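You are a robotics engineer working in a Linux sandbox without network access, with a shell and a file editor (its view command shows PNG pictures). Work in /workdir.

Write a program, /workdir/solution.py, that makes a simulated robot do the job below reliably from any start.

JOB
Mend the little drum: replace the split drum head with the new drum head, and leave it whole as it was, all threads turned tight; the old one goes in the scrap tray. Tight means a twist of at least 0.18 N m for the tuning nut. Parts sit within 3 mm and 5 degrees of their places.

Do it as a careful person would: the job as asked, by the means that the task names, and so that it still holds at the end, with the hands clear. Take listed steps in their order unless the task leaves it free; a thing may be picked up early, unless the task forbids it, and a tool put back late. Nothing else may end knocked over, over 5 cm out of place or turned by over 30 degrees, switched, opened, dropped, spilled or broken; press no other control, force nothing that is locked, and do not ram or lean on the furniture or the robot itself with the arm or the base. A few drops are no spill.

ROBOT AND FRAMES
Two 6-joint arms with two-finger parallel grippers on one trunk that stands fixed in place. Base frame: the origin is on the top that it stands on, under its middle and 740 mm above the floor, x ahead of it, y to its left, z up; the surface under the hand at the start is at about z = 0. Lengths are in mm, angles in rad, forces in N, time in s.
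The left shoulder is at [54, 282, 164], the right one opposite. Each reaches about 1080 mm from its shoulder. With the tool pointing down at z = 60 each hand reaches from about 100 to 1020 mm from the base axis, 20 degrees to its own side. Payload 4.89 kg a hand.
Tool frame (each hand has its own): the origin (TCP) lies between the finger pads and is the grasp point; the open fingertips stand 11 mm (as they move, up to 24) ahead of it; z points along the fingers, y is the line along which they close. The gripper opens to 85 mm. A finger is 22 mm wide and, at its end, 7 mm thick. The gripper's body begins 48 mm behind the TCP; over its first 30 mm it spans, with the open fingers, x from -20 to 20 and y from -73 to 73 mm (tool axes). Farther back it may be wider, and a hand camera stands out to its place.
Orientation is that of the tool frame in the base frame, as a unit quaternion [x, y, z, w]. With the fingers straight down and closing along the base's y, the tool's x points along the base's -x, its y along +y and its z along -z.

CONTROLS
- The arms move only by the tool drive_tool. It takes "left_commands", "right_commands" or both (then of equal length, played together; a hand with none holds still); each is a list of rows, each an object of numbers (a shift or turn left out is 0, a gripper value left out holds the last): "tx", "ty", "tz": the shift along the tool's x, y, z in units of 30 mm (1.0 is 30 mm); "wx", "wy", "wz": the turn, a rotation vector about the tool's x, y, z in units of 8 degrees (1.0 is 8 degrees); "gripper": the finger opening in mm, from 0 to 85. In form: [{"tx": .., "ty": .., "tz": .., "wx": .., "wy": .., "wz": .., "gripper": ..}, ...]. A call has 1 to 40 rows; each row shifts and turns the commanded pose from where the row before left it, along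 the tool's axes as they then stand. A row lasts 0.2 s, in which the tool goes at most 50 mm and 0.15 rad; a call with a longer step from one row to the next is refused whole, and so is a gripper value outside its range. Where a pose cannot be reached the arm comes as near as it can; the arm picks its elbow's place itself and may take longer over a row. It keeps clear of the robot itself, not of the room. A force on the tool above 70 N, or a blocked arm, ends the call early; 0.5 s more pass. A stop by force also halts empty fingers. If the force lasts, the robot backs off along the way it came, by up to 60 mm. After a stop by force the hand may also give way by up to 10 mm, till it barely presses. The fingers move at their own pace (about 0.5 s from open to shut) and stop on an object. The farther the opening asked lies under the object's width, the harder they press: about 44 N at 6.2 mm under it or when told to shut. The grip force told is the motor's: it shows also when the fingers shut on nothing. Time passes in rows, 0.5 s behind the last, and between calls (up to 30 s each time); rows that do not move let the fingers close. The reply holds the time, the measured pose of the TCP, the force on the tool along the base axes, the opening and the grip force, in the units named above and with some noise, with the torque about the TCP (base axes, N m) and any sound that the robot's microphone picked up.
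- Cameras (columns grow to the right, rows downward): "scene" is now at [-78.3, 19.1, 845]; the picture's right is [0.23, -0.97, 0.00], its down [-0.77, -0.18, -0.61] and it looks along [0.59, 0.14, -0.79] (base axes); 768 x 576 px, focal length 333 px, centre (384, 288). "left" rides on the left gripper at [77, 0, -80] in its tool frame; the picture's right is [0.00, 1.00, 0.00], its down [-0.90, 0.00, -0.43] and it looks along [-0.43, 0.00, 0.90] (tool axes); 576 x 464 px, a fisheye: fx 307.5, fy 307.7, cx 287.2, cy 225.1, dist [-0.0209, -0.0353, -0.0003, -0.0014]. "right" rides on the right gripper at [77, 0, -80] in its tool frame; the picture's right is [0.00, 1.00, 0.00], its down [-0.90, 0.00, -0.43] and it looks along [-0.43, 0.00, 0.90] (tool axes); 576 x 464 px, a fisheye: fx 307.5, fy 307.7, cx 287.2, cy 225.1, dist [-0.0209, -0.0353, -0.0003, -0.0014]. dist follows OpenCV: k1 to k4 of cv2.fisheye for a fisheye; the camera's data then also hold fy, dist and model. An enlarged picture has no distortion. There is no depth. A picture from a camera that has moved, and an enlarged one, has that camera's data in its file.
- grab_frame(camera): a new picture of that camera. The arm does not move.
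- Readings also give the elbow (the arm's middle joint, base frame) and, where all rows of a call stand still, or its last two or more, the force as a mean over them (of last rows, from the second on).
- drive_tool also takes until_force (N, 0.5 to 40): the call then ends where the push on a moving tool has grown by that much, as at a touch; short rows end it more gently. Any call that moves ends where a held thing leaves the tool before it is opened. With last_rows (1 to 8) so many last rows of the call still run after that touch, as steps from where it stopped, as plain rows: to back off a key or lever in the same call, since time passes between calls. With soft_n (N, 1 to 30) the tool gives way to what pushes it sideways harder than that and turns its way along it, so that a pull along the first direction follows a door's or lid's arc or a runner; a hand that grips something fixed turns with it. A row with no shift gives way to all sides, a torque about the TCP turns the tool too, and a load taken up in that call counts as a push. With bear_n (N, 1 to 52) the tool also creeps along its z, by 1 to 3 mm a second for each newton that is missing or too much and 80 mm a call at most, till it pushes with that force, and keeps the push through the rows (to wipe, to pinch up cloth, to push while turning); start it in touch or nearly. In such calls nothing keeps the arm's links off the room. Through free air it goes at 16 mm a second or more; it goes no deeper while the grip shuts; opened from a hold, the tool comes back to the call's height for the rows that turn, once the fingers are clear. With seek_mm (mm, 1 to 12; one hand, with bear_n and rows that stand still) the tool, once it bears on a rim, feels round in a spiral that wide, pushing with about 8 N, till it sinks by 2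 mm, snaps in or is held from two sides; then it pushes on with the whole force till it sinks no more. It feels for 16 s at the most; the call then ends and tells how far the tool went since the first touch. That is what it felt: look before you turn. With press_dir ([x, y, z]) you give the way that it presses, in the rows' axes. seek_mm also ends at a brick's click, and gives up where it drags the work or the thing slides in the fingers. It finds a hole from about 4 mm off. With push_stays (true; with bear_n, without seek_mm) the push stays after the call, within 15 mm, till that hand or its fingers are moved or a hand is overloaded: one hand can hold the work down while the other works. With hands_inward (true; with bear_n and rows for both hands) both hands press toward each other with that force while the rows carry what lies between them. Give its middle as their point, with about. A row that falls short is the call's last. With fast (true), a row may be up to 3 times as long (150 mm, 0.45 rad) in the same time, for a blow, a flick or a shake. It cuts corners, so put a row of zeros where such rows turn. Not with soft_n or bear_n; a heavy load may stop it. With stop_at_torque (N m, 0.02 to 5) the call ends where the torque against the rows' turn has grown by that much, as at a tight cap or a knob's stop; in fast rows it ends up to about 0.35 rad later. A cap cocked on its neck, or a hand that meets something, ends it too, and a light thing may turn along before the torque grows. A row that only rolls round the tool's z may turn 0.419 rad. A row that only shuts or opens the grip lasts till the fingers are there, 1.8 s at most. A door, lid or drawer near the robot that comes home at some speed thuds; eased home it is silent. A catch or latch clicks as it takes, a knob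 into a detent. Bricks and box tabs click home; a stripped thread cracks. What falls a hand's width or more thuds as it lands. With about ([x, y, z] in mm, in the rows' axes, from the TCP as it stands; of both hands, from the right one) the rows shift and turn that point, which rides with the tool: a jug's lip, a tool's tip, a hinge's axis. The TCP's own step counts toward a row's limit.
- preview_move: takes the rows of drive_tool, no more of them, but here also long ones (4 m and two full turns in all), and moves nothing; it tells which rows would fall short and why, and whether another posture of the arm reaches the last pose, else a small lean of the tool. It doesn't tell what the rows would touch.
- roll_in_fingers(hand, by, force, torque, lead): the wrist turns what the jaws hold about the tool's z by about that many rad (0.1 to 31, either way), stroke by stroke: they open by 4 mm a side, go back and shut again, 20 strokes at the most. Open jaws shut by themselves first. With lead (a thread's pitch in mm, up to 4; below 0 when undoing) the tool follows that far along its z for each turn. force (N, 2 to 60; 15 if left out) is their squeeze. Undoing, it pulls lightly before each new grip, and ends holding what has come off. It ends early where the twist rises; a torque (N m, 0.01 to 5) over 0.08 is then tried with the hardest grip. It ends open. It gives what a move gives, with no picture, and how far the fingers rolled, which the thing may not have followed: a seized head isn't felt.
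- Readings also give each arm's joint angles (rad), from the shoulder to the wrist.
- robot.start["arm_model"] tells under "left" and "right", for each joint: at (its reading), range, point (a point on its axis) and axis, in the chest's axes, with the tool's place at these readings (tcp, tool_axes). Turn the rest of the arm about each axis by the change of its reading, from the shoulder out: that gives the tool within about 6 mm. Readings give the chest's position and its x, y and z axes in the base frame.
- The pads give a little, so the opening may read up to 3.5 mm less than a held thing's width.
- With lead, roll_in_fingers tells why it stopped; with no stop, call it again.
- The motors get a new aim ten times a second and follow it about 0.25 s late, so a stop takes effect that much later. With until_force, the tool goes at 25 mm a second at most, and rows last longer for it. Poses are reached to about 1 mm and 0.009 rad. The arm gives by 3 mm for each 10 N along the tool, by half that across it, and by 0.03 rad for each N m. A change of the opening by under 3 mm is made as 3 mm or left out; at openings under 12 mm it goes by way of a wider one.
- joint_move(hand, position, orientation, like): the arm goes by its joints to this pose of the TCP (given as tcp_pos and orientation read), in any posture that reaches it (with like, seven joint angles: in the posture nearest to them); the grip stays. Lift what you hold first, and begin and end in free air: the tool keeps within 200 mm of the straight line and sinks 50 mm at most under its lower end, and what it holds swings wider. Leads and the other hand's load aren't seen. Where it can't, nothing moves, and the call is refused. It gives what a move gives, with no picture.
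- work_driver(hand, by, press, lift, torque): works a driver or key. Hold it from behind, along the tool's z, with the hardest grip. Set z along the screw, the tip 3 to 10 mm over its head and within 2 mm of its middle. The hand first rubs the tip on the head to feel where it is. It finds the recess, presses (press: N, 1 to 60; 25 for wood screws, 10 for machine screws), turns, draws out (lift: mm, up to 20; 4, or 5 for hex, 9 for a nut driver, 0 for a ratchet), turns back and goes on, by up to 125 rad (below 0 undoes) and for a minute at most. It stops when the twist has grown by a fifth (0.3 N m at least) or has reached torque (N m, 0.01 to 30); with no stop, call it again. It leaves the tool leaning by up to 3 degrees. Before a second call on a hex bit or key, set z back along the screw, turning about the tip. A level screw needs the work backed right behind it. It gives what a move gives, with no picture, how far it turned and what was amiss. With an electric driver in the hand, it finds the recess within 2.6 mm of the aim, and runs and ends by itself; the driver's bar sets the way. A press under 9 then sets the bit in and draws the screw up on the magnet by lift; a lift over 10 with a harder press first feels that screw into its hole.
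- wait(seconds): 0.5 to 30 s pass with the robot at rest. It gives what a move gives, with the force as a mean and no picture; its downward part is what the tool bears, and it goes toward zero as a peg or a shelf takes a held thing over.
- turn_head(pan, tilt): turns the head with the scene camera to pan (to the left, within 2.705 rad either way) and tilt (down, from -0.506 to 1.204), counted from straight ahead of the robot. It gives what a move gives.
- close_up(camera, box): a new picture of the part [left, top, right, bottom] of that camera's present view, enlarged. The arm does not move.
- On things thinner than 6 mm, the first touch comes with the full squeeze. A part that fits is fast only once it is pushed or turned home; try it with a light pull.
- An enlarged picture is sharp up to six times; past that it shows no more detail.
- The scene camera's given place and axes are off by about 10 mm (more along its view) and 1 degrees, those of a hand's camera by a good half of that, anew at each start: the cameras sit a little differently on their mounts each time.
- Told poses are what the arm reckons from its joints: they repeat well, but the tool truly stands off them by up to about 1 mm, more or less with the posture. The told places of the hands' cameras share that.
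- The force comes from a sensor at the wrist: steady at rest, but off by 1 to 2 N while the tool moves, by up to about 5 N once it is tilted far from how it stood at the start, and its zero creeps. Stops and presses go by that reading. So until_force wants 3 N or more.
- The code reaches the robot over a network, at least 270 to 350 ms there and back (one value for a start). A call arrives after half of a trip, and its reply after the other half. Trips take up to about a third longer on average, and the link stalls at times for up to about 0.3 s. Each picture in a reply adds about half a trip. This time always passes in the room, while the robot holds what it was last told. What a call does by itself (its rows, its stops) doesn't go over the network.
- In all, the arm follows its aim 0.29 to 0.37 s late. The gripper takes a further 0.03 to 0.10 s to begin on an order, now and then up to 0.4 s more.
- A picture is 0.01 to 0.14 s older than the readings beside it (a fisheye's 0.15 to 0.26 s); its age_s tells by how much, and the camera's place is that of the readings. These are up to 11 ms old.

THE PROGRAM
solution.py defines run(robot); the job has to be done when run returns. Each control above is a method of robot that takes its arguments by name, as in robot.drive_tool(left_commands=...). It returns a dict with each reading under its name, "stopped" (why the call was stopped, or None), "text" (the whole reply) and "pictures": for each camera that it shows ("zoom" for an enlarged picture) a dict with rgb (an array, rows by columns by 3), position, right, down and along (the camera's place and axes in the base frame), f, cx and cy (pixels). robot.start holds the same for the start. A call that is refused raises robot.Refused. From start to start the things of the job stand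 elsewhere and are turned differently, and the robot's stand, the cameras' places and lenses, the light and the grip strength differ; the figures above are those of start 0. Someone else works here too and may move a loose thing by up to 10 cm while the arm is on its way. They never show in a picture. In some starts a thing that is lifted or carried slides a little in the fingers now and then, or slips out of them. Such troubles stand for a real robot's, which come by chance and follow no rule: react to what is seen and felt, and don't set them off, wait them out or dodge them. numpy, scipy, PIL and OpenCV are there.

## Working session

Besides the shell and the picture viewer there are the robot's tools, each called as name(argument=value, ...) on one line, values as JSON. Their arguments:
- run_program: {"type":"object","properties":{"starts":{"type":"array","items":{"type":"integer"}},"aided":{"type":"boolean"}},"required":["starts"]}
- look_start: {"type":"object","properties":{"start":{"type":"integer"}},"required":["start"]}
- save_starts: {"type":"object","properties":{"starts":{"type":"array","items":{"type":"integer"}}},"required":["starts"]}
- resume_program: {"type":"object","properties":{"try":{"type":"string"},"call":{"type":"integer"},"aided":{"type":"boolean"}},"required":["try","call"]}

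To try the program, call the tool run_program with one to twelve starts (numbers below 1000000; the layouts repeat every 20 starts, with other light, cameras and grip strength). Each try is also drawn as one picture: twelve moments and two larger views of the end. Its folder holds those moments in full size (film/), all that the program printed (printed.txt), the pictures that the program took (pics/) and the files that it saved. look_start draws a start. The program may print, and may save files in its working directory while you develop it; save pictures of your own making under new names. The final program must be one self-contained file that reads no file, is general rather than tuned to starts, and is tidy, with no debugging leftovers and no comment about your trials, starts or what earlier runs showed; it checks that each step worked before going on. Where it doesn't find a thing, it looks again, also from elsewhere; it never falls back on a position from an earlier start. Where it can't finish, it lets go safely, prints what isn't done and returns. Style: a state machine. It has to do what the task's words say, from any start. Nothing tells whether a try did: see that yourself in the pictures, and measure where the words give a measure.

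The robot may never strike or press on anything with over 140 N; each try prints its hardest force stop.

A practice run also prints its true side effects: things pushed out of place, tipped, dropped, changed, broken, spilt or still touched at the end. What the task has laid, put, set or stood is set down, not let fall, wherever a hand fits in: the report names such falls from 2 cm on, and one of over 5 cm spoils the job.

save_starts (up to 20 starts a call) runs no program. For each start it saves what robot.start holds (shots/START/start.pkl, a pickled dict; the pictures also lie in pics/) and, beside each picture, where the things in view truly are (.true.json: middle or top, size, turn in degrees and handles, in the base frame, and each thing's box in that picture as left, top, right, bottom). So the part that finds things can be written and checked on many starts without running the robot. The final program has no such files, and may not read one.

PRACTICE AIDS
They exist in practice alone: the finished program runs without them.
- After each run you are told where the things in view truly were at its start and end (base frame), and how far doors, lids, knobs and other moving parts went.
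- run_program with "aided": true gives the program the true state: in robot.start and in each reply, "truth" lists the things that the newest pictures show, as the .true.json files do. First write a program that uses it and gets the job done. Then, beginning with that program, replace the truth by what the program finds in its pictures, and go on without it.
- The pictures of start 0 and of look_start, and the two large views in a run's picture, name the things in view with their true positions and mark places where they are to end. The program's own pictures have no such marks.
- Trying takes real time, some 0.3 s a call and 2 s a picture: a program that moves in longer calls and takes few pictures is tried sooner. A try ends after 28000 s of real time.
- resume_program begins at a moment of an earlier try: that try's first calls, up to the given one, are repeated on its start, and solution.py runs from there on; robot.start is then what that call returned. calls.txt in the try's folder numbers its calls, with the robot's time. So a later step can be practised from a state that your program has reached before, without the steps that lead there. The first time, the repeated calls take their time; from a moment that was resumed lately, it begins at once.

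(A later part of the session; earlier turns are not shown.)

```bash
cd /workdir && cat p_job.py
```

```text
# ---------------------------------------------------------------- the job

class Mender:
    """The job as a state machine. Each state looks before it acts, checks what it did, and gives the next state."""

    STEPS = {'survey': 'finding the drum, the new head and the tray',
             'nuts_off': 'taking the tuning nuts off',
             'hoop_off': 'taking the hoop off',
             'old_head_out': 'putting the split head in the scrap tray',
             'new_head_on': 'putting the new head on',
             'seat_head': 'seating the new head',
             'hoop_on': 'putting the hoop back',
             'seat_hoop': 'seating the hoop',
             'nuts_on': 'putting the tuning nuts back',
             'tighten': 'tightening the tuning nuts',
             'inspect': 'checking the finished drum'}

    def __init__(self, robot):
        self.arms, self.room = Arms(robot), Room()
        self.scout = Scout(self.arms, self.room)
        self.nuts, self.carrier = NutHand(self.scout), Carrier(self.arms, self.room)
        self.drum = self.new_head = self.tray = self.hoop = None
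        self.loose, self.mounted, self.scrapped = [], set(), False

    # ---- what is known

    def note_drum(self, middle, angle):
        """Notes the drum's pose, keeping the studs' numbers as they were."""
        known = 0.0 if self.drum is None else self.drum[2]
        self.drum = np.array([middle[0], middle[1], known + wrap(angle - known, THIRD)])
        self.room.things['drum'] = [post(middle, 89, 117)] + [post(stud, 15, 128) for stud in self.studs()]

    def note_hoop(self, middle, angle):
        self.hoop = np.array([middle[0], middle[1], angle])
        self.room.things['hoop'] = [post(middle, 89, 21)] + [post(ear, 14, 4) for ear in stud_places(self.hoop, 0)]

    def note_new_head(self, middle):
        self.new_head = middle[:2]
        self.room.things['new head'] = [post(middle, 88, 45)]

    def note_tray(self, tray):
        self.tray = tray
        self.room.things['tray'] = [post(tray, TRAY_HALF + 2, TRAY_TOP, corner=12, yaw=tray[2])]

    def note_nuts(self, places):
        self.loose = list(places)
        self.room.things['nuts'] = [post(place, 15, 29) for place in places]

    def studs(self):
        return stud_places(self.drum, NUT_TOP)

    def drum_stations(self, z, leeway=(0.0,)):
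        """The ways for two hands to stand at the drum between its studs."""
        between = self.drum[2] + math.pi / 2 + THIRD * np.arange(3)
        return [station for more in leeway for station in self.stations(self.drum, z, between + more)]

    @staticmethod
    def stations(xy, z, directions):
        """Stations at a place, those with the hands most nearly side by side first."""
        asides = sorted((wrap(direction - math.pi / 2, math.pi) for direction in directions), key=abs)
        return [np.array([xy[0], xy[1], z, math.pi / 2 + aside]) for aside in asides if abs(aside) < 1.3]

    def hoop_stations(self):
        """Stations at which the hoop can lie on the table, the roomiest near the drum first."""
        places = self.room.places(15.0)
        reaches = [base_distance(places, [hand]) for hand in HANDS]
        places = places[(np.min(reaches, 0) > 290) & (np.max(reaches, 0) < 940)]
        room = self.room.gap(places) - HOOP.radius
        places, room = places[room > 8], room[room > 8]
        from_drum, rated = np.linalg.norm(places[:, :2] - self.drum[:2], axis=1), []
        for aside in (0.0, 0.35, -0.35, 0.7, -0.7):
            ears = [(STUD_CIRCLE + 5) * heading(aside + k * math.pi / 3) for k in range(6)]
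            fingers = [118 * heading(aside + side * math.pi / 2 + more) for side in (-1, 1) for more in (-0.2, 0.2)]
            spare = np.minimum(room, self.room.gap(places[:, None] + (ears + fingers)).min(1) - 10)
            worth = np.minimum(spare, 35) - 0.03 * from_drum - 10 * abs(aside)
            rated += [(worth[k], np.append(places[k], math.pi / 2 + aside)) for k in np.flatnonzero(spare > 2)]
        chosen = []
        for _, station in sorted(rated, key=lambda pair: -pair[0]):
            if len(chosen) < 14 and all(np.linalg.norm((station - other) * (1, 1, 1, 100)) > 40 for other in chosen):
                chosen.append(station)
        return chosen

    def hoop_moves(self):
        return itertools.product(self.drum_stations(HOOP_SEAT), self.hoop_stations())

    def nut_places(self, near):
        """Free places for a nut away from the hoop's, the roomiest near this place first."""
        places = self.room.places()
        reach = base_distance(places, ['left'])
        places = places[(reach > 350) & (reach < 680) & (np.linalg.norm(places, axis=1) > 260)]
        room = np.minimum(self.room.gap(places, ['nuts']), 140)
        for other, radius in [(self.hoop, 100)] + [(nut, 35) for nut in self.loose]:
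            room = np.minimum(room, np.linalg.norm(places[:, :2] - other[:2], axis=1) - radius)
        worth = room - 0.08 * np.linalg.norm(places[:, :2] - near[:2], axis=1)
        chosen = []
        for k in np.argsort(-worth):
            if room[k] > 35 and len(chosen) < 12 and all(np.linalg.norm(places[k] - other) > 45 for other in chosen):
                chosen.append(places[k])
        return chosen

    # ---- looking

    def rest(self, hands=HANDS):
        """Raises both hands, and takes these out of the way."""
        self.arms.settle({hand: raised_to(self.arms.pose(hand), 300.0) for hand in HANDS}, 20.0)
        self.arms.settle({hand: pose(RESTS[hand]) for hand in hands}, 5.0)

    def scene(self):
        return View(self.arms.do('grab_frame', camera='scene')['pictures']['scene'])

    def search(self, name, views, finder, near=WORK_AREA):
        """What the finder finds first in these pictures, or else on a tour of the table."""
        for view in itertools.chain(views, self.scout.tour(near)):
            found = finder(view)
            if found is not None:
                return found
        raise Setback(f'the {name} is not to be seen')

    def see_hoop_on_drum(self):
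        """Looks at the drum with its hoop on; gives the hoop's height over its seat, and where studs and nuts are."""
        top = HOOP_SEAT + HOOP_HEIGHT
        middle, _, view = self.scout.locate('drum', self.drum, top, HOOP_EDGE)
        nuts = [nut for nut in find_nuts(view, middle, NUT_TOP, 125.0)
                if abs(np.linalg.norm((nut - middle)[:2]) - STUD_CIRCLE) < 12]
        ears = [at(middle, NUT_TOP) + STUD_CIRCLE * heading(angle)
                for angle, shown in bar_angles(view, middle, HOOP_SEAT + EAR_THICKNESS, EARS) if shown > 0.4]
        marks = nuts + [ear for ear in ears if all(np.linalg.norm(ear - nut) > 60 for nut in nuts)]
        if len(marks) < 2:
            raise Setback('the studs are not to be seen')
        self.note_drum(middle, np.angle(sum(complex(*(mark - middle)[:2]) ** 3 for mark in marks)) / 3)

        def by_stud(places):
            return {k: place for k, stud in enumerate(self.studs()) for place in places if math.dist(place, stud) < 13}

        return middle[2] - top, {**dict(enumerate(self.studs())), **by_stud(marks)}, by_stud(nuts)

    def see_bare_drum(self, z, edge):
        """Looks at the drum without its hoop; gives how much higher than z this edge lies."""
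        middle, angle, _ = self.scout.locate('drum', self.drum, z, edge, (LUG_TOP, LUGS))
        self.note_drum(middle, angle)
        return middle[2] - z

    def see_tray(self):
        """Looks at the tray; tells whether the split head lies in it."""
        view = self.scout.look(at(self.tray, TRAY_TOP), 190.0, height=340.0)
        self.note_tray(self.search('tray', [view], find_tray, self.tray))
        head = find_skin(view, 'split head', TRAY_FLOOR + HEAD_HEIGHT)
        return head is not None and np.linalg.norm(head[:2] - self.tray[:2]) < 35

    def floor_under(self, place):
        """Height of what a nut at this place rests on, and the names of what the fingers may touch there."""
        head = self.room.things['new head'][0]
        if np.linalg.norm(place[:2] - self.drum[:2]) < 80:
            return HEAD_SEAT + HEAD_HEIGHT, ['drum', 'nuts']
        if beside(head, place) < -14:
            return head[-1] - 1, ['new head', 'nuts']
        if beside(self.room.things['tray'][0], place) < -8:
            on_head = self.scrapped and np.linalg.norm(place[:2] - self.tray[:2]) < 85
            return TRAY_FLOOR + HEAD_HEIGHT * on_head, ['tray', 'nuts']
        return 0.0, ['nuts']

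    def nut_spots(self):
        """Places that seem to hold a nut that is on no stud, each at the height of what it rests on."""
        near = self.nuts.last_seen
        for view in self.scout.look_about(near):
            for level in (0.0, BLOCK_SEAT + HEAD_HEIGHT, HEAD_SEAT + HEAD_HEIGHT):
                for spot in brass_spots(view, near, level + NUT_LENGTH / 2):
                    floor, if_on_stud = self.floor_under(spot)[0], view.on_plane(view.project(spot), NUT_TOP - 8)
                    if (abs(floor - level) < 20 and self.room.unknown_by(spot) > -10 and base_distance(spot) > 110
                            and np.linalg.norm(self.studs() - if_on_stud, axis=1).min() > 25):
                        yield at(spot, floor)

    def find_loose_nut(self):
        """The barrel's end and the axis of a loose nut that is not one of those noted as standing about."""
        tried = []
        for spot in self.nut_spots():
            if any(np.linalg.norm(spot[:2] - place) < 22 for place in self.loose + tried):
                continue
            tried.append(spot[:2])
            to_drum = self.drum[:2] - spot[:2]
            yaw = wrist_yaw(spot, math.atan2(to_drum[1], to_drum[0])) if 85 < np.linalg.norm(to_drum) < 170 else 0.0
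            middle = spot + UP * NUT_LENGTH / 2
            with suppress(NoWay):
                found = nut_pose(self.scout.look(middle, 45.0, height=175.0, ahead=5.0, yaw=yaw), middle, spot[2])
                if found:
                    return found
        raise NoWay('a tuning nut is not to be found')

    def fetch_nut(self):
        """Finds a loose nut, frees and rights it if need be, and takes it."""
        for _ in range(6):
            end, axis = self.find_loose_nut()
            middle = end + axis * NUT_BARREL
            self.nuts.last_seen = middle[:2]
            floor, handled = self.floor_under(middle)
            try:
                if axis[2] > 0.9:
                    self.nuts.pick(end, axis, handled)
                    return
                self.nuts.tip_over(end, axis, handled, self.nut_places(middle))
            except NoWay:
                if self.nuts.carrying:
                    raise
                self.nuts.move_aside(at(middle, floor), axis, handled, self.nut_places(middle))
        raise Setback('a tuning nut does not stay upright')

    def park_nut(self):
        self.note_nuts(self.loose + [self.nuts.set_down(self.nut_places(self.drum))])

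    # ---- the states

    def survey(self):
        self.rest()
        scene = self.scene()
        drum = self.search('drum', [scene], lambda view: find_skin(view, 'split head', HEAD_SEAT + HEAD_HEIGHT))
        drum, frames = self.scout.calibrate(drum)
        self.note_drum(drum, drum[2])
        frames = list(self.scout.tour(drum)) + frames
        views = frames + [scene]
        new_head = self.search('new head', views, lambda view: find_skin(view, 'new head', BLOCK_SEAT + HEAD_HEIGHT))
        self.note_new_head(new_head)
        self.note_tray(self.search('tray', views, find_tray))
        self.room.map_table(frames)
        self.rest()
        _, _, going = self.carrier.plan(HOOP, self.hoop_moves(), ('drum', 'hoop'), 3.0)
        self.hoop = going[-1][:3]
        return 'nuts_off'

    def nuts_off(self):
        """A lost nut that cannot be had now is left till the new head is out of the way."""
        _, _, nuts = self.see_hoop_on_drum()
        if len(nuts) + len(self.loose) < 3:
            try:
                self.fetch_nut()
            except NoWay:
                if self.nuts.carrying:
                    raise
                self.note_nuts(self.loose + [self.nuts.last_seen])
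                return 'nuts_off'
        elif nuts:
            self.nuts.unscrew(nuts[min(nuts)])
        else:
            return 'hoop_off'
        self.park_nut()
        return 'nuts_off'

    def carry(self, ring, pairs, handled, snug, least=0.0):
        self.rest()
        cradle, coming, going = self.carrier.plan(ring, pairs, handled, least)
        self.carrier.take(cradle, coming)
        self.carrier.convey(going[:-1])
        self.carrier.lower(going[-1], snug)
        self.carrier.release()
        self.rest(['right'])
        return coming[-1], going[-1]

    def hoop_off(self):
        self.see_hoop_on_drum()
        source, target = self.carry(HOOP, self.hoop_moves(), ('drum', 'hoop'), False)
        self.note_hoop(target, self.drum[2] + target[3] - source[3])
        return 'old_head_out'

    def old_head_out(self):
        self.scrapped = self.see_tray()
        if self.scrapped:
            return 'new_head_on'
        self.see_bare_drum(HEAD_SEAT + HEAD_WALL, HEAD_EDGE)
        corners = [self.tray[2] + corner + aside for aside in LEEWAY for corner in (math.pi / 4, -math.pi / 4)]
        targets = [station for corner in corners for station in self.stations(self.tray, TRAY_FLOOR, [corner])]
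        self.carry(OLD_HEAD, itertools.product(self.drum_stations(HEAD_SEAT, LEEWAY), targets), ('drum', 'tray'), False)
        return 'old_head_out'

    def new_head_on(self):
        middle, _, _ = self.scout.locate('new head', self.new_head, BLOCK_SEAT + HEAD_WALL, HEAD_EDGE)
        self.note_new_head(middle)
        self.see_bare_drum(SHELL_TOP, SHELL_EDGE)
        sources = self.stations(middle, BLOCK_SEAT, math.pi / 2 + np.linspace(-0.8, 0.8, 9))
        targets = self.drum_stations(HEAD_SEAT, LEEWAY)
        self.carry(NEW_HEAD, itertools.product(sources, targets), ('new head', 'drum'), True)
        self.room.things['new head'] = [post(middle, 52, 43)]
        return 'seat_head'

    def reseat(self, ring, seat, high, drum):
        """Lifts a ring that has been seen to sit too high, and lowers it afresh over this pose of the drum."""
        offset = np.append(at(self.drum - drum, high), 0)
        self.note_drum(drum, drum[2])
        self.carry(ring, [(station + offset, station) for station in self.drum_stations(seat)], ('drum', 'drum'), True)
        raise Setback(f'the {ring.name} sat askew and has been put on afresh')

    def seat_head(self):
        drum = self.drum
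        high = self.see_bare_drum(HEAD_SEAT + HEAD_WALL, HEAD_EDGE)
        if high > 2.5:
            self.reseat(NEW_HEAD, HEAD_SEAT, high, drum)
        return 'hoop_on'

    def hoop_on(self):
        middle, angle, _ = self.scout.locate('hoop', self.hoop, HOOP_HEIGHT, LOOSE_HOOP_EDGE, (EAR_THICKNESS, EARS))
        self.see_bare_drum(HEAD_SEAT + HEAD_WALL, HEAD_EDGE)
        angle = self.hoop[2] + wrap(angle - self.hoop[2], THIRD)
        self.note_hoop(middle, angle)
        sources = self.stations(middle, 0.0, [angle + math.pi / 2 + k * THIRD for k in range(3)])
        pairs = [(source, target) for source in sources for target in self.drum_stations(HOOP_SEAT)
                 if abs(wrap(angle + target[3] - source[3] - self.drum[2])) < 0.1]
        self.carry(HOOP, pairs, ('hoop', 'drum'), True, -4.0)
        del self.room.things['hoop']
        return 'seat_hoop'

    def seat_hoop(self):
        high, _, _ = self.see_hoop_on_drum()
        if high > 2.5:
            self.reseat(HOOP, HOOP_SEAT, high, self.drum)
        return 'nuts_on'

    def nuts_on(self):
        _, studs, nuts = self.see_hoop_on_drum()
        free = [k for k in studs if k not in self.mounted]
        if not free:
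            return 'tighten'
        unsure = [nuts[k] for k in free if k in nuts]
        if unsure:
            self.nuts.unscrew(unsure[0])
            self.park_nut()
            return 'nuts_on'
        if len(self.loose) >= len(free):
            self.nuts.last_seen = self.loose[0]
            self.note_nuts(self.loose[1:])
        self.fetch_nut()
        turned, stud = self.nuts.start_on(studs[free[0]])
        self.mounted.add(free[0])
        self.nuts.run_down(stud, RUN_DOWN - turned)
        self.nuts.leave()
        return 'nuts_on'

    def tighten(self):
        settled = 0
        for _ in range(6):
            _, studs, _ = self.see_hoop_on_drum()
            for k in range(3):
                twist, turned = self.nuts.tighten(studs[k])
                settled = (settled + 1 if turned < 0.8 else 1) if twist >= TIGHT_ENOUGH else 0
                if settled == 3:
                    return 'inspect'
        raise Setback('the nuts do not all come tight')

    def inspect(self):
        high, _, nuts = self.see_hoop_on_drum()
        if len(nuts) < 3 or abs(high) > 3:
            raise Setback('the hoop or a nut is not in its place')
        if not self.see_tray():
            raise Setback('the split head is not in the tray')
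        return 'done'

    # ---- the machine

    def let_go(self):
        """Sets down whatever the hands hold and takes them out of the way."""
        self.carrier.put_back()
        if self.nuts.carrying and self.arms.width('left') > (22 if self.nuts.origin is None else 11):
            with suppress(Setback):
                if self.nuts.origin is None:
                    self.park_nut()
                else:
                    self.nuts.put([self.nuts.origin])
        if self.nuts.carrying or self.arms.pose('left')[2] < 200:
            self.nuts.leave()
        self.rest()

    def work(self, state='survey'):
        setbacks = Counter()
        while state != 'done':
            try:
                state = getattr(self, state)()
            except Setback as setback:
                print(f'Setback while {self.STEPS[state]}: {setback}.')
                with suppress(Setback):
                    self.let_go()
                setbacks[state] += 1
                if setbacks[state] > 5:
                    steps = list(self.STEPS)
                    print('Not done: ' + '; '.join(self.STEPS[step] for step in steps[steps.index(state):]) + '.')
                    return
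        self.rest()
        print('The drum has its new head, its nuts are tight, and the split head is in the scrap tray.')


def run(robot):
    Mender(robot).work()
```

```bash
cd /workdir && cat p_move.py p_hand.py p_room.py
```

```text
# ---------------------------------------------------------------- moving the arms

def pose(place, yaw=0.0, lean=(0.0, 0.0)):
    """A tool pose: place, yaw (0: hand camera toward the robot), and a lean as a level rotation vector."""
    return np.array([place[0], place[1], place[2], yaw, lean[0], lean[1]], float)


def lift(height):
    """What to add to a pose to raise it."""
    return pose(UP * height)


def raised_to(tool, level):
    return tool + lift(max(level - tool[2], 0))


def pitched(place, yaw, pitch, cant=0.0):
    """A pose with the fingers tipped about their closing line (above 0 away from the camera's side), and across it."""
    return pose(place, yaw, pitch * np.cross(heading(yaw), UP) + cant * heading(yaw))


def pose_gap(first, second):
    """About how far apart the hand is in these two poses."""
    return np.linalg.norm((first - second) * (1, 1, 1, 40, 60, 60))


def tool_axes(tool):
    return turn([tool[4], tool[5], 0.0]) @ turn(UP * tool[3]) @ np.diag([-1.0, 1.0, -1.0])


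def row_between(first, second):
    axes = tool_axes(first)
    shift = axes.T @ (second[:3] - first[:3]) / 30.0
    twist = Rotation.from_matrix(axes.T @ tool_axes(second)).as_rotvec() / math.radians(8)
    return dict(zip(('tx', 'ty', 'tz', 'wx', 'wy', 'wz'), map(float, [*shift, *twist])))


def roll_rows(angle, step=ROLL_STEP):
    """Rows that only roll the tool; above 0 is clockwise from above, which screws in."""
    count = max(1, math.ceil(abs(angle) / step))
    return [{'wz': float(angle / count / math.radians(8))} for _ in range(count)]


def rows_along(aims, ways, step, bend):
    """Rows that lead the hands in step from `aims` through `ways`, each a dict of one pose a hand."""
    rows = {hand: [] for hand in ways[0]}
    for way in ways:
        gaps = {hand: way[hand] - aims[hand] for hand in rows}
        count = max(math.ceil(max(np.linalg.norm(gap[:3]) / step, np.linalg.norm(gap[3:]) / bend, 1))
                    for gap in gaps.values())
        for hand, gap in gaps.items():
            rows[hand] += [row_between(aims[hand] + gap * i / count, aims[hand] + gap * (i + 1) / count)
                           for i in range(count)]
        aims = way
    return rows


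class Arms:
    """The robot's controls, with the newest readings and the poses last aimed at."""

    def __init__(self, robot):
        self.robot = robot
        self.state = robot.start
        self.aims = {hand: self.pose(hand) for hand in HANDS}

    def do(self, control, **arguments):
        try:
            reply = getattr(self.robot, control)(**arguments)
        except self.robot.Refused as refusal:
            raise Setback(f'the robot refused: {refusal}') from refusal
        if 'left_tcp_pos' in reply:
            self.state = reply
        return reply

    def pose(self, hand):
        axes = Rotation.from_quat(self.state[hand + '_orientation']).as_matrix()
        across = np.cross(-UP, axes[:, 2])
        lean = across / max(np.linalg.norm(across), 1e-9) * math.acos(np.clip(-axes[2, 2], -1, 1))
        upright = turn(-lean) @ axes
        joints = self.state[hand + '_joint angles']
        roughly = (joints[-1] - joints[0]) * (1 if hand == 'left' else -1)
        yaw = roughly + wrap(math.atan2(-upright[1, 0], -upright[0, 0]) - roughly)
        return pose(self.state[hand + '_tcp_pos'], yaw, lean)

    def width(self, hand):
        return self.state[hand + '_width']

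    def force(self, hand):
        return np.array(self.state[hand + '_contact_force'], float)

    def moment(self, hand):
        return np.array(self.state[hand + '_moment'], float)

    def drive(self, rows, **options):
        """Plays these rows (a list for each hand); tells why they were stopped, if they were."""
        for first in range(0, max(map(len, rows.values())), 40):
            part = {hand + '_commands': commands[first:first + 40] for hand, commands in rows.items()}
            stopped = self.do('drive_tool', **part, **options)['stopped']
            if stopped:
                return stopped
        return None

    def follow(self, ways, grip=None, step=STRIDE, bend=0.14, afresh=True, **options):
        """Leads the hands through `ways`: from where they are, or (to keep a squeeze) from where they were aimed."""
        if afresh:
            self.aims = {hand: self.pose(hand) for hand in HANDS}
        rows = rows_along(self.aims, ways, step, bend)
        if grip is not None:
            for commands in rows.values():
                commands[0]['gripper'] = float(grip)
        self.aims.update(ways[-1])
        return self.drive(rows, **options)

    def move(self, hand, *poses, **options):
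        return self.follow([{hand: tool} for tool in poses], **options)

    def settle(self, way, within=0.5):
        """Corrects what is left of a move in free air; tells how far the hands still are from their poses."""
        for tries_left in (2, 1, 0):
            miss = max(pose_gap(self.pose(hand), tool) for hand, tool in way.items())
            if miss < within or not tries_left:
                return miss
            self.follow([way])

    def grip(self, hand, opening):
        return self.drive({hand: [{'gripper': float(opening)}, {}]})

    def reaches(self, ways):
        """Whether the arms can pass through these ways from where they are."""
        rows = rows_along({hand: self.pose(hand) for hand in HANDS}, ways, 400.0, 1.0)
        try:
            reply = self.robot.preview_move(**{hand + '_commands': commands for hand, commands in rows.items()})
        except self.robot.Refused:
            return False
        return 'fall short' not in reply['text']


# ---------------------------------------------------------------- the left hand: getting about and looking

class Scout:
    """Takes the left hand and its camera about the table."""

    def __init__(self, arms, room):
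        self.arms, self.room = arms, room
        self.mount = np.zeros(6)
        self.lens = self.frame()
        self.lens.place = self.lens.carrier.T @ (self.lens.place - arms.pose('left')[:3])
        self.lens.axes = self.lens.carrier.T @ self.lens.axes

    def frame(self):
        picture = self.arms.do('grab_frame', camera='left')['pictures']['left']
        return View(picture, tool_axes(self.arms.pose('left')), self.mount)

    def close_up(self, middle, reach):
        """An enlarged picture of what lies within reach of this point."""
        tool = self.arms.pose('left')
        pixels = self.lens.project((middle + reach * spokes(12) - tool[:3]) @ tool_axes(tool))
        size = np.array(self.lens.rgb.shape[1::-1])
        box = [*np.clip(pixels.min(0), 0, size - 40), *np.clip(pixels.max(0), 40, size)]
        picture = self.arms.do('close_up', camera='left', box=[int(edge) for edge in box])['pictures']['zoom']
        return View(picture, tool_axes(tool), self.mount)

    def is_clear(self, way, opening):
        return all(self.room.clearance('left', tool, opening, sheer=True) > 5
                   for first, last in zip(way, way[1:]) for tool in np.linspace(first, last, 15))

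    def route(self, tools, opening):
        """A clear way up, across and then through these poses that the arm can follow, or None."""
        here, goal = self.arms.pose('left'), tools[0]
        for level in (200.0, 310.0, 390.0):
            first, last = raised_to(here, level), raised_to(goal, level)
            detour = pose(at(WORK_AREA, level + 60), (first[3] + last[3]) / 2)
            ways = [way for way in ([first, last], [first, detour, last]) if self.is_clear(way, opening)]
            if ways:
                within_reach = (way for way in ways if self.arms.reaches([{'left': tool} for tool in way + tools]))
                return next((way + [goal] for way in within_reach), None)
        return None

    def travel(self, choices, opening=None):
        """Goes to the first pose of the first choice (a list of poses) that can be done, and returns that choice."""
        for tools in choices:
            way = self.route(tools, opening or self.arms.width('left'))
            if way:
                stopped = self.arms.move('left', *way, grip=opening)
                if stopped:
                    raise Setback('the left hand was stopped on its way: ' + stopped)
                return tools
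        raise NoWay('the left hand has no way to where it is needed')

    def hover(self, middle, height=283.0, ahead=37.0, yaw=0.0):
        """Brings the camera this high over a point, with the TCP `ahead` beyond it, or else as near as it gets."""
        tools = [pose(middle + UP * (height + more - CAMERA_UP) + ahead * heading(yaw + aside), yaw + aside)
                 for more in (0, 90, 200) for aside in (0.0, -0.9, 0.9, -1.8, 1.8)]
        toward = arm_heading('left', middle)
        beyond = (80, 130) if base_distance(middle, ['left']) < 400 else (-40, -110, -180)
        tools += [pose(middle + UP * (height + more - CAMERA_UP) + way * heading(toward), toward)
                  for more in (0, 90) for way in beyond]
        self.travel([[tool] for tool in tools if self.room.clearance('left', tool, 85, sheer=True) > 5], 85.0)

    def look(self, middle, reach, **stance):
        self.hover(middle, **stance)
        return self.close_up(middle, reach)

    def tour(self, near):
        """Wide pictures of the table: from over this place first, then from all over."""
        stands = sorted(LOOKOUTS, key=lambda stand: np.linalg.norm(np.subtract(stand, near[:2])))
        for stand in [np.clip(near[:2], (280, -250), (520, 450))] + stands:
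            with suppress(NoWay):
                self.hover(at(stand, 0), height=450.0, ahead=CAMERA_BACK)
                yield self.frame()

    def look_about(self, near):
        """A close picture of this place, then those of a tour."""
        with suppress(NoWay):
            yield self.look(at(near, 14), 150.0)
        yield from self.tour(near)

    def locate(self, name, near, z, edge, bars=None):
        """Middle of a round edge at height z; with bars (their height and shape), also the first one's direction."""
        guess, tour = at(near, z), self.tour(near)
        for attempt in range(9):
            view = self.look(guess, 135.0, yaw=(0.0, 0.0, -1.2, 1.2)[attempt % 4])
            rough = find_circle(view, guess, z, edge, 110.0)
            middle = None if rough is None else fit_circle(view, rough, edge)
            if middle is not None and np.linalg.norm((middle - guess)[:2]) < 20:
                angle = bars_turn(view, middle, *bars) if bars else 0.0
                if angle is not None:
                    return middle, angle, view
            elif rough is not None:
                guess = rough
            else:
                rough = find_circle(next(tour, view), near, z, edge, 170.0)
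                guess = guess if rough is None else rough
        raise Setback(f'the {name} is not to be seen')

    def calibrate(self, drum):
        """Finds how the camera sits on the hand from the nuts on the drum; gives the drum's pose and wide pictures."""
        middle, sightings, frames = at(drum, NUT_TOP), [], []
        for yaw, height, ahead in ((0, 380, 20), (1.5, 283, 37), (0, 200, 60), (-1.5, 283, 37)):
            view = self.look(middle, 140.0, yaw=yaw, height=height, ahead=ahead)
            frames.append(self.frame())
            nuts = [nut for nut in find_nuts(view, middle, NUT_TOP, 150.0)
                    if abs(np.linalg.norm(nut - middle) - STUD_CIRCLE) < 40]
            sightings += [(view, nut, view.project(nut)) for nut in nuts]
            if len(nuts) == 3:
                middle = np.mean(nuts, 0)
        if len(sightings) < 9:
            raise Setback('the nuts on the drum are not to be seen')
        angle = np.angle(sum(complex(*(nut - middle)[:2]) ** 3 for _, nut, _ in sightings)) / 3

        def misses(q):
            studs, out = stud_places(q[6:], NUT_TOP), []
            for seen_in, _, pixel in sightings:
                seen_in.set_mount(q[:6])
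                off = seen_in.on_plane(pixel, NUT_TOP) - studs
                out += list(off[np.linalg.norm(off, axis=1).argmin(), :2])
            return np.append(out, q[:6] / (80, 80, 80, 0.1, 0.1, 0.1))

        fit = least_squares(misses, [*self.mount, *middle[:2], angle], x_scale=[1] * 3 + [0.003] * 3 + [1, 1, 0.01],
                            loss='soft_l1', f_scale=0.3)
        if np.percentile(np.abs(fit.fun), 85) > 0.6:
            raise Setback('the pictures of the drum do not agree')
        self.mount = fit.x[:6]
        for frame in frames:
            frame.set_mount(self.mount)
        return fit.x[6:], frames


# ---------------------------------------------------------------- what stands on the table

def arm_heading(hand, wrist):
    """Direction of the upright plane in which the arm lies when its wrist is here."""
    way = np.subtract(wrist[:2], ARM_BASES[hand])
    offset = math.asin(min(134 / np.linalg.norm(way), 1))
    return math.atan2(way[1], way[0]) + (offset if hand == 'left' else -offset)


def fingertip(opening):
    """How far the fingertips stand ahead of the TCP."""
    return 24.6 - 13.6 * (opening / 85) ** 2


def arm_balls(hand, tool, opening):
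    """Balls (middles, radii) that cover the fingers (four), the rest of the hand (seven), and the wrist."""
    half = opening / 2
    own = np.array([(0, half + 4, 10, 12), (0, -half - 4, 10, 12), (0, half + 12, -14, 16), (0, -half - 12, -14, 16),
                    (0, 48, -48, 20), (0, -48, -48, 20), (0, 0, -75, 38), (0, 0, -115, 48), (0, 0, -165, 48),
                    (85, 0, -92, 28), (-42, 0, -110, 20), (0, 0, -242, 66)], float)
    axes = tool_axes(tool)
    middles = tool[:3] + own[:, :3] @ axes.T
    outward = 1 if hand == 'left' else -1
    across = np.cross(UP, heading(arm_heading(hand, middles[-1])))
    back = np.cross(across, axes[:, 2])
    bend = middles[-1] + 100 * back / max(np.linalg.norm(back), 1e-6)
    return np.vstack([middles, bend, bend + outward * 127 * across]), np.append(own[:, 3], (62, 62))


def shoulder_line(hand, tool):
    """Level places along the axis of the shoulder, which overhangs the table on the arm's inner side."""
    inward = np.cross(heading(arm_heading(hand, tool[:3] - 242 * tool_axes(tool)[:, 2])), UP)[:2]
    return ARM_BASES[hand] + np.outer((0, 60, 120, 170), inward if hand == 'left' else -inward)


class Room:
    """Known things as upright posts with rounded corners; all else that hides the table as a wall.

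    For work beside it the wall is taken to lean back; where there is a choice, it is taken to be sheer."""

    STEP, REACH, SLOPE, KERB, TALLEST, NARROW = 5.0, 700.0, math.radians(70), 60.0, 280.0, 30.0

    def __init__(self):
        self.things = {'robot': [post((12, 0), 58, 105, corner=40), post((-65, 0), 35, 900)]
                       + [post(base, 95, 240) for base in ARM_BASES.values()]}
        self.open_by = np.full((2, 2), 1000.0)

    def map_table(self, views):
        """Notes how far each place lies from anything not known, from where these views show bare wood."""
        bare = False
        for view in views:
            points, colours, seen = view.plan(WORK_AREA, 0.0, self.REACH, self.STEP)
            off = tints(cv2.GaussianBlur(colours, (0, 0), 0.8)) - table_tint(view)
            wood = seen & (np.abs(off[..., 0]) < 0.19) & (np.abs(off[..., 1]) < 0.45) & (np.abs(off[..., 2]) < 0.9)
            bare = bare | ndimage.binary_opening(wood, iterations=2)
        for posts in self.things.values():
            for one in posts:
                bare |= beside(one, points) < 15
        labels, _ = ndimage.label(self.depth_in(~ndimage.binary_opening(~bare, iterations=1)) > self.NARROW)
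        self.open_by = self.depth_in(self.depth_in(labels == np.bincount(labels[labels > 0]).argmax()) >= -self.NARROW)

    def depth_in(self, region):
        """How far within a region of the map each cell lies; below 0 outside it."""
        return self.STEP * (ndimage.distance_transform_edt(region) - ndimage.distance_transform_edt(~region))

    def unknown_by(self, points):
        cells = (points[..., :2].reshape(-1, 2) - WORK_AREA + self.REACH) / self.STEP
        return ndimage.map_coordinates(self.open_by, cells.T, order=1, mode='nearest').reshape(points.shape[:-1])

    def gap(self, points, skip=(), sheer=False):
        """Distance from these points to the nearest thing, the table left out."""
        level, z = self.unknown_by(points), points[..., 2]
        leaning = level * math.sin(self.SLOPE) + (z - self.KERB) * math.cos(self.SLOPE)
        gaps = [np.maximum(level, z - self.TALLEST if sheer else leaning)]
        for name, posts in self.things.items():
            for one in posts if name not in skip else ():
                side, above = beside(one, points), z - one[-1]
                outside = np.hypot(np.maximum(side, 0), np.maximum(above, 0))
                gaps.append(outside + np.minimum(np.maximum(side, above), 0))
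        return np.min(gaps, 0)

    def clearance(self, hand, tool, opening, handled=(), sheer=False):
        """How far the arm stays off everything in this pose; the fingers may touch the handled things and the table."""
        middles, radii = arm_balls(hand, tool, opening)
        fingers, body, wrist = np.split(middles, (4, 11))
        gaps = self.gap(fingers, handled, sheer), np.minimum(self.gap(body, (), sheer), body[:, 2]), self.gap(wrist)
        return (np.concatenate(gaps) - radii).min()

    def places(self, step=20.0):
        x, y = np.meshgrid(np.arange(140, 660, step), np.arange(-520, 680, step), indexing='ij')
        return np.stack([x, y, 0 * x], -1).reshape(-1, 3)


def post(xy, half, top, corner=None, yaw=0.0):
    return np.array([xy[0], xy[1], yaw, half, half if corner is None else corner, top], float)


def beside(one, points):
    """Level distance of points from a post's side; below 0 within it."""
    _, _, yaw, half, corner, _ = one
    out = np.abs((points[..., :2] - one[:2]) @ turn(UP * yaw)[:2, :2]) - (half - corner)
    return np.linalg.norm(np.maximum(out, 0), axis=-1) + np.minimum(out.max(-1), 0) - corner


def base_distance(points, hands=HANDS):
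    """Level distance from the nearest of these arms' bases."""
    return np.min([np.linalg.norm(points[..., :2] - ARM_BASES[hand], axis=-1) for hand in hands], 0)
```

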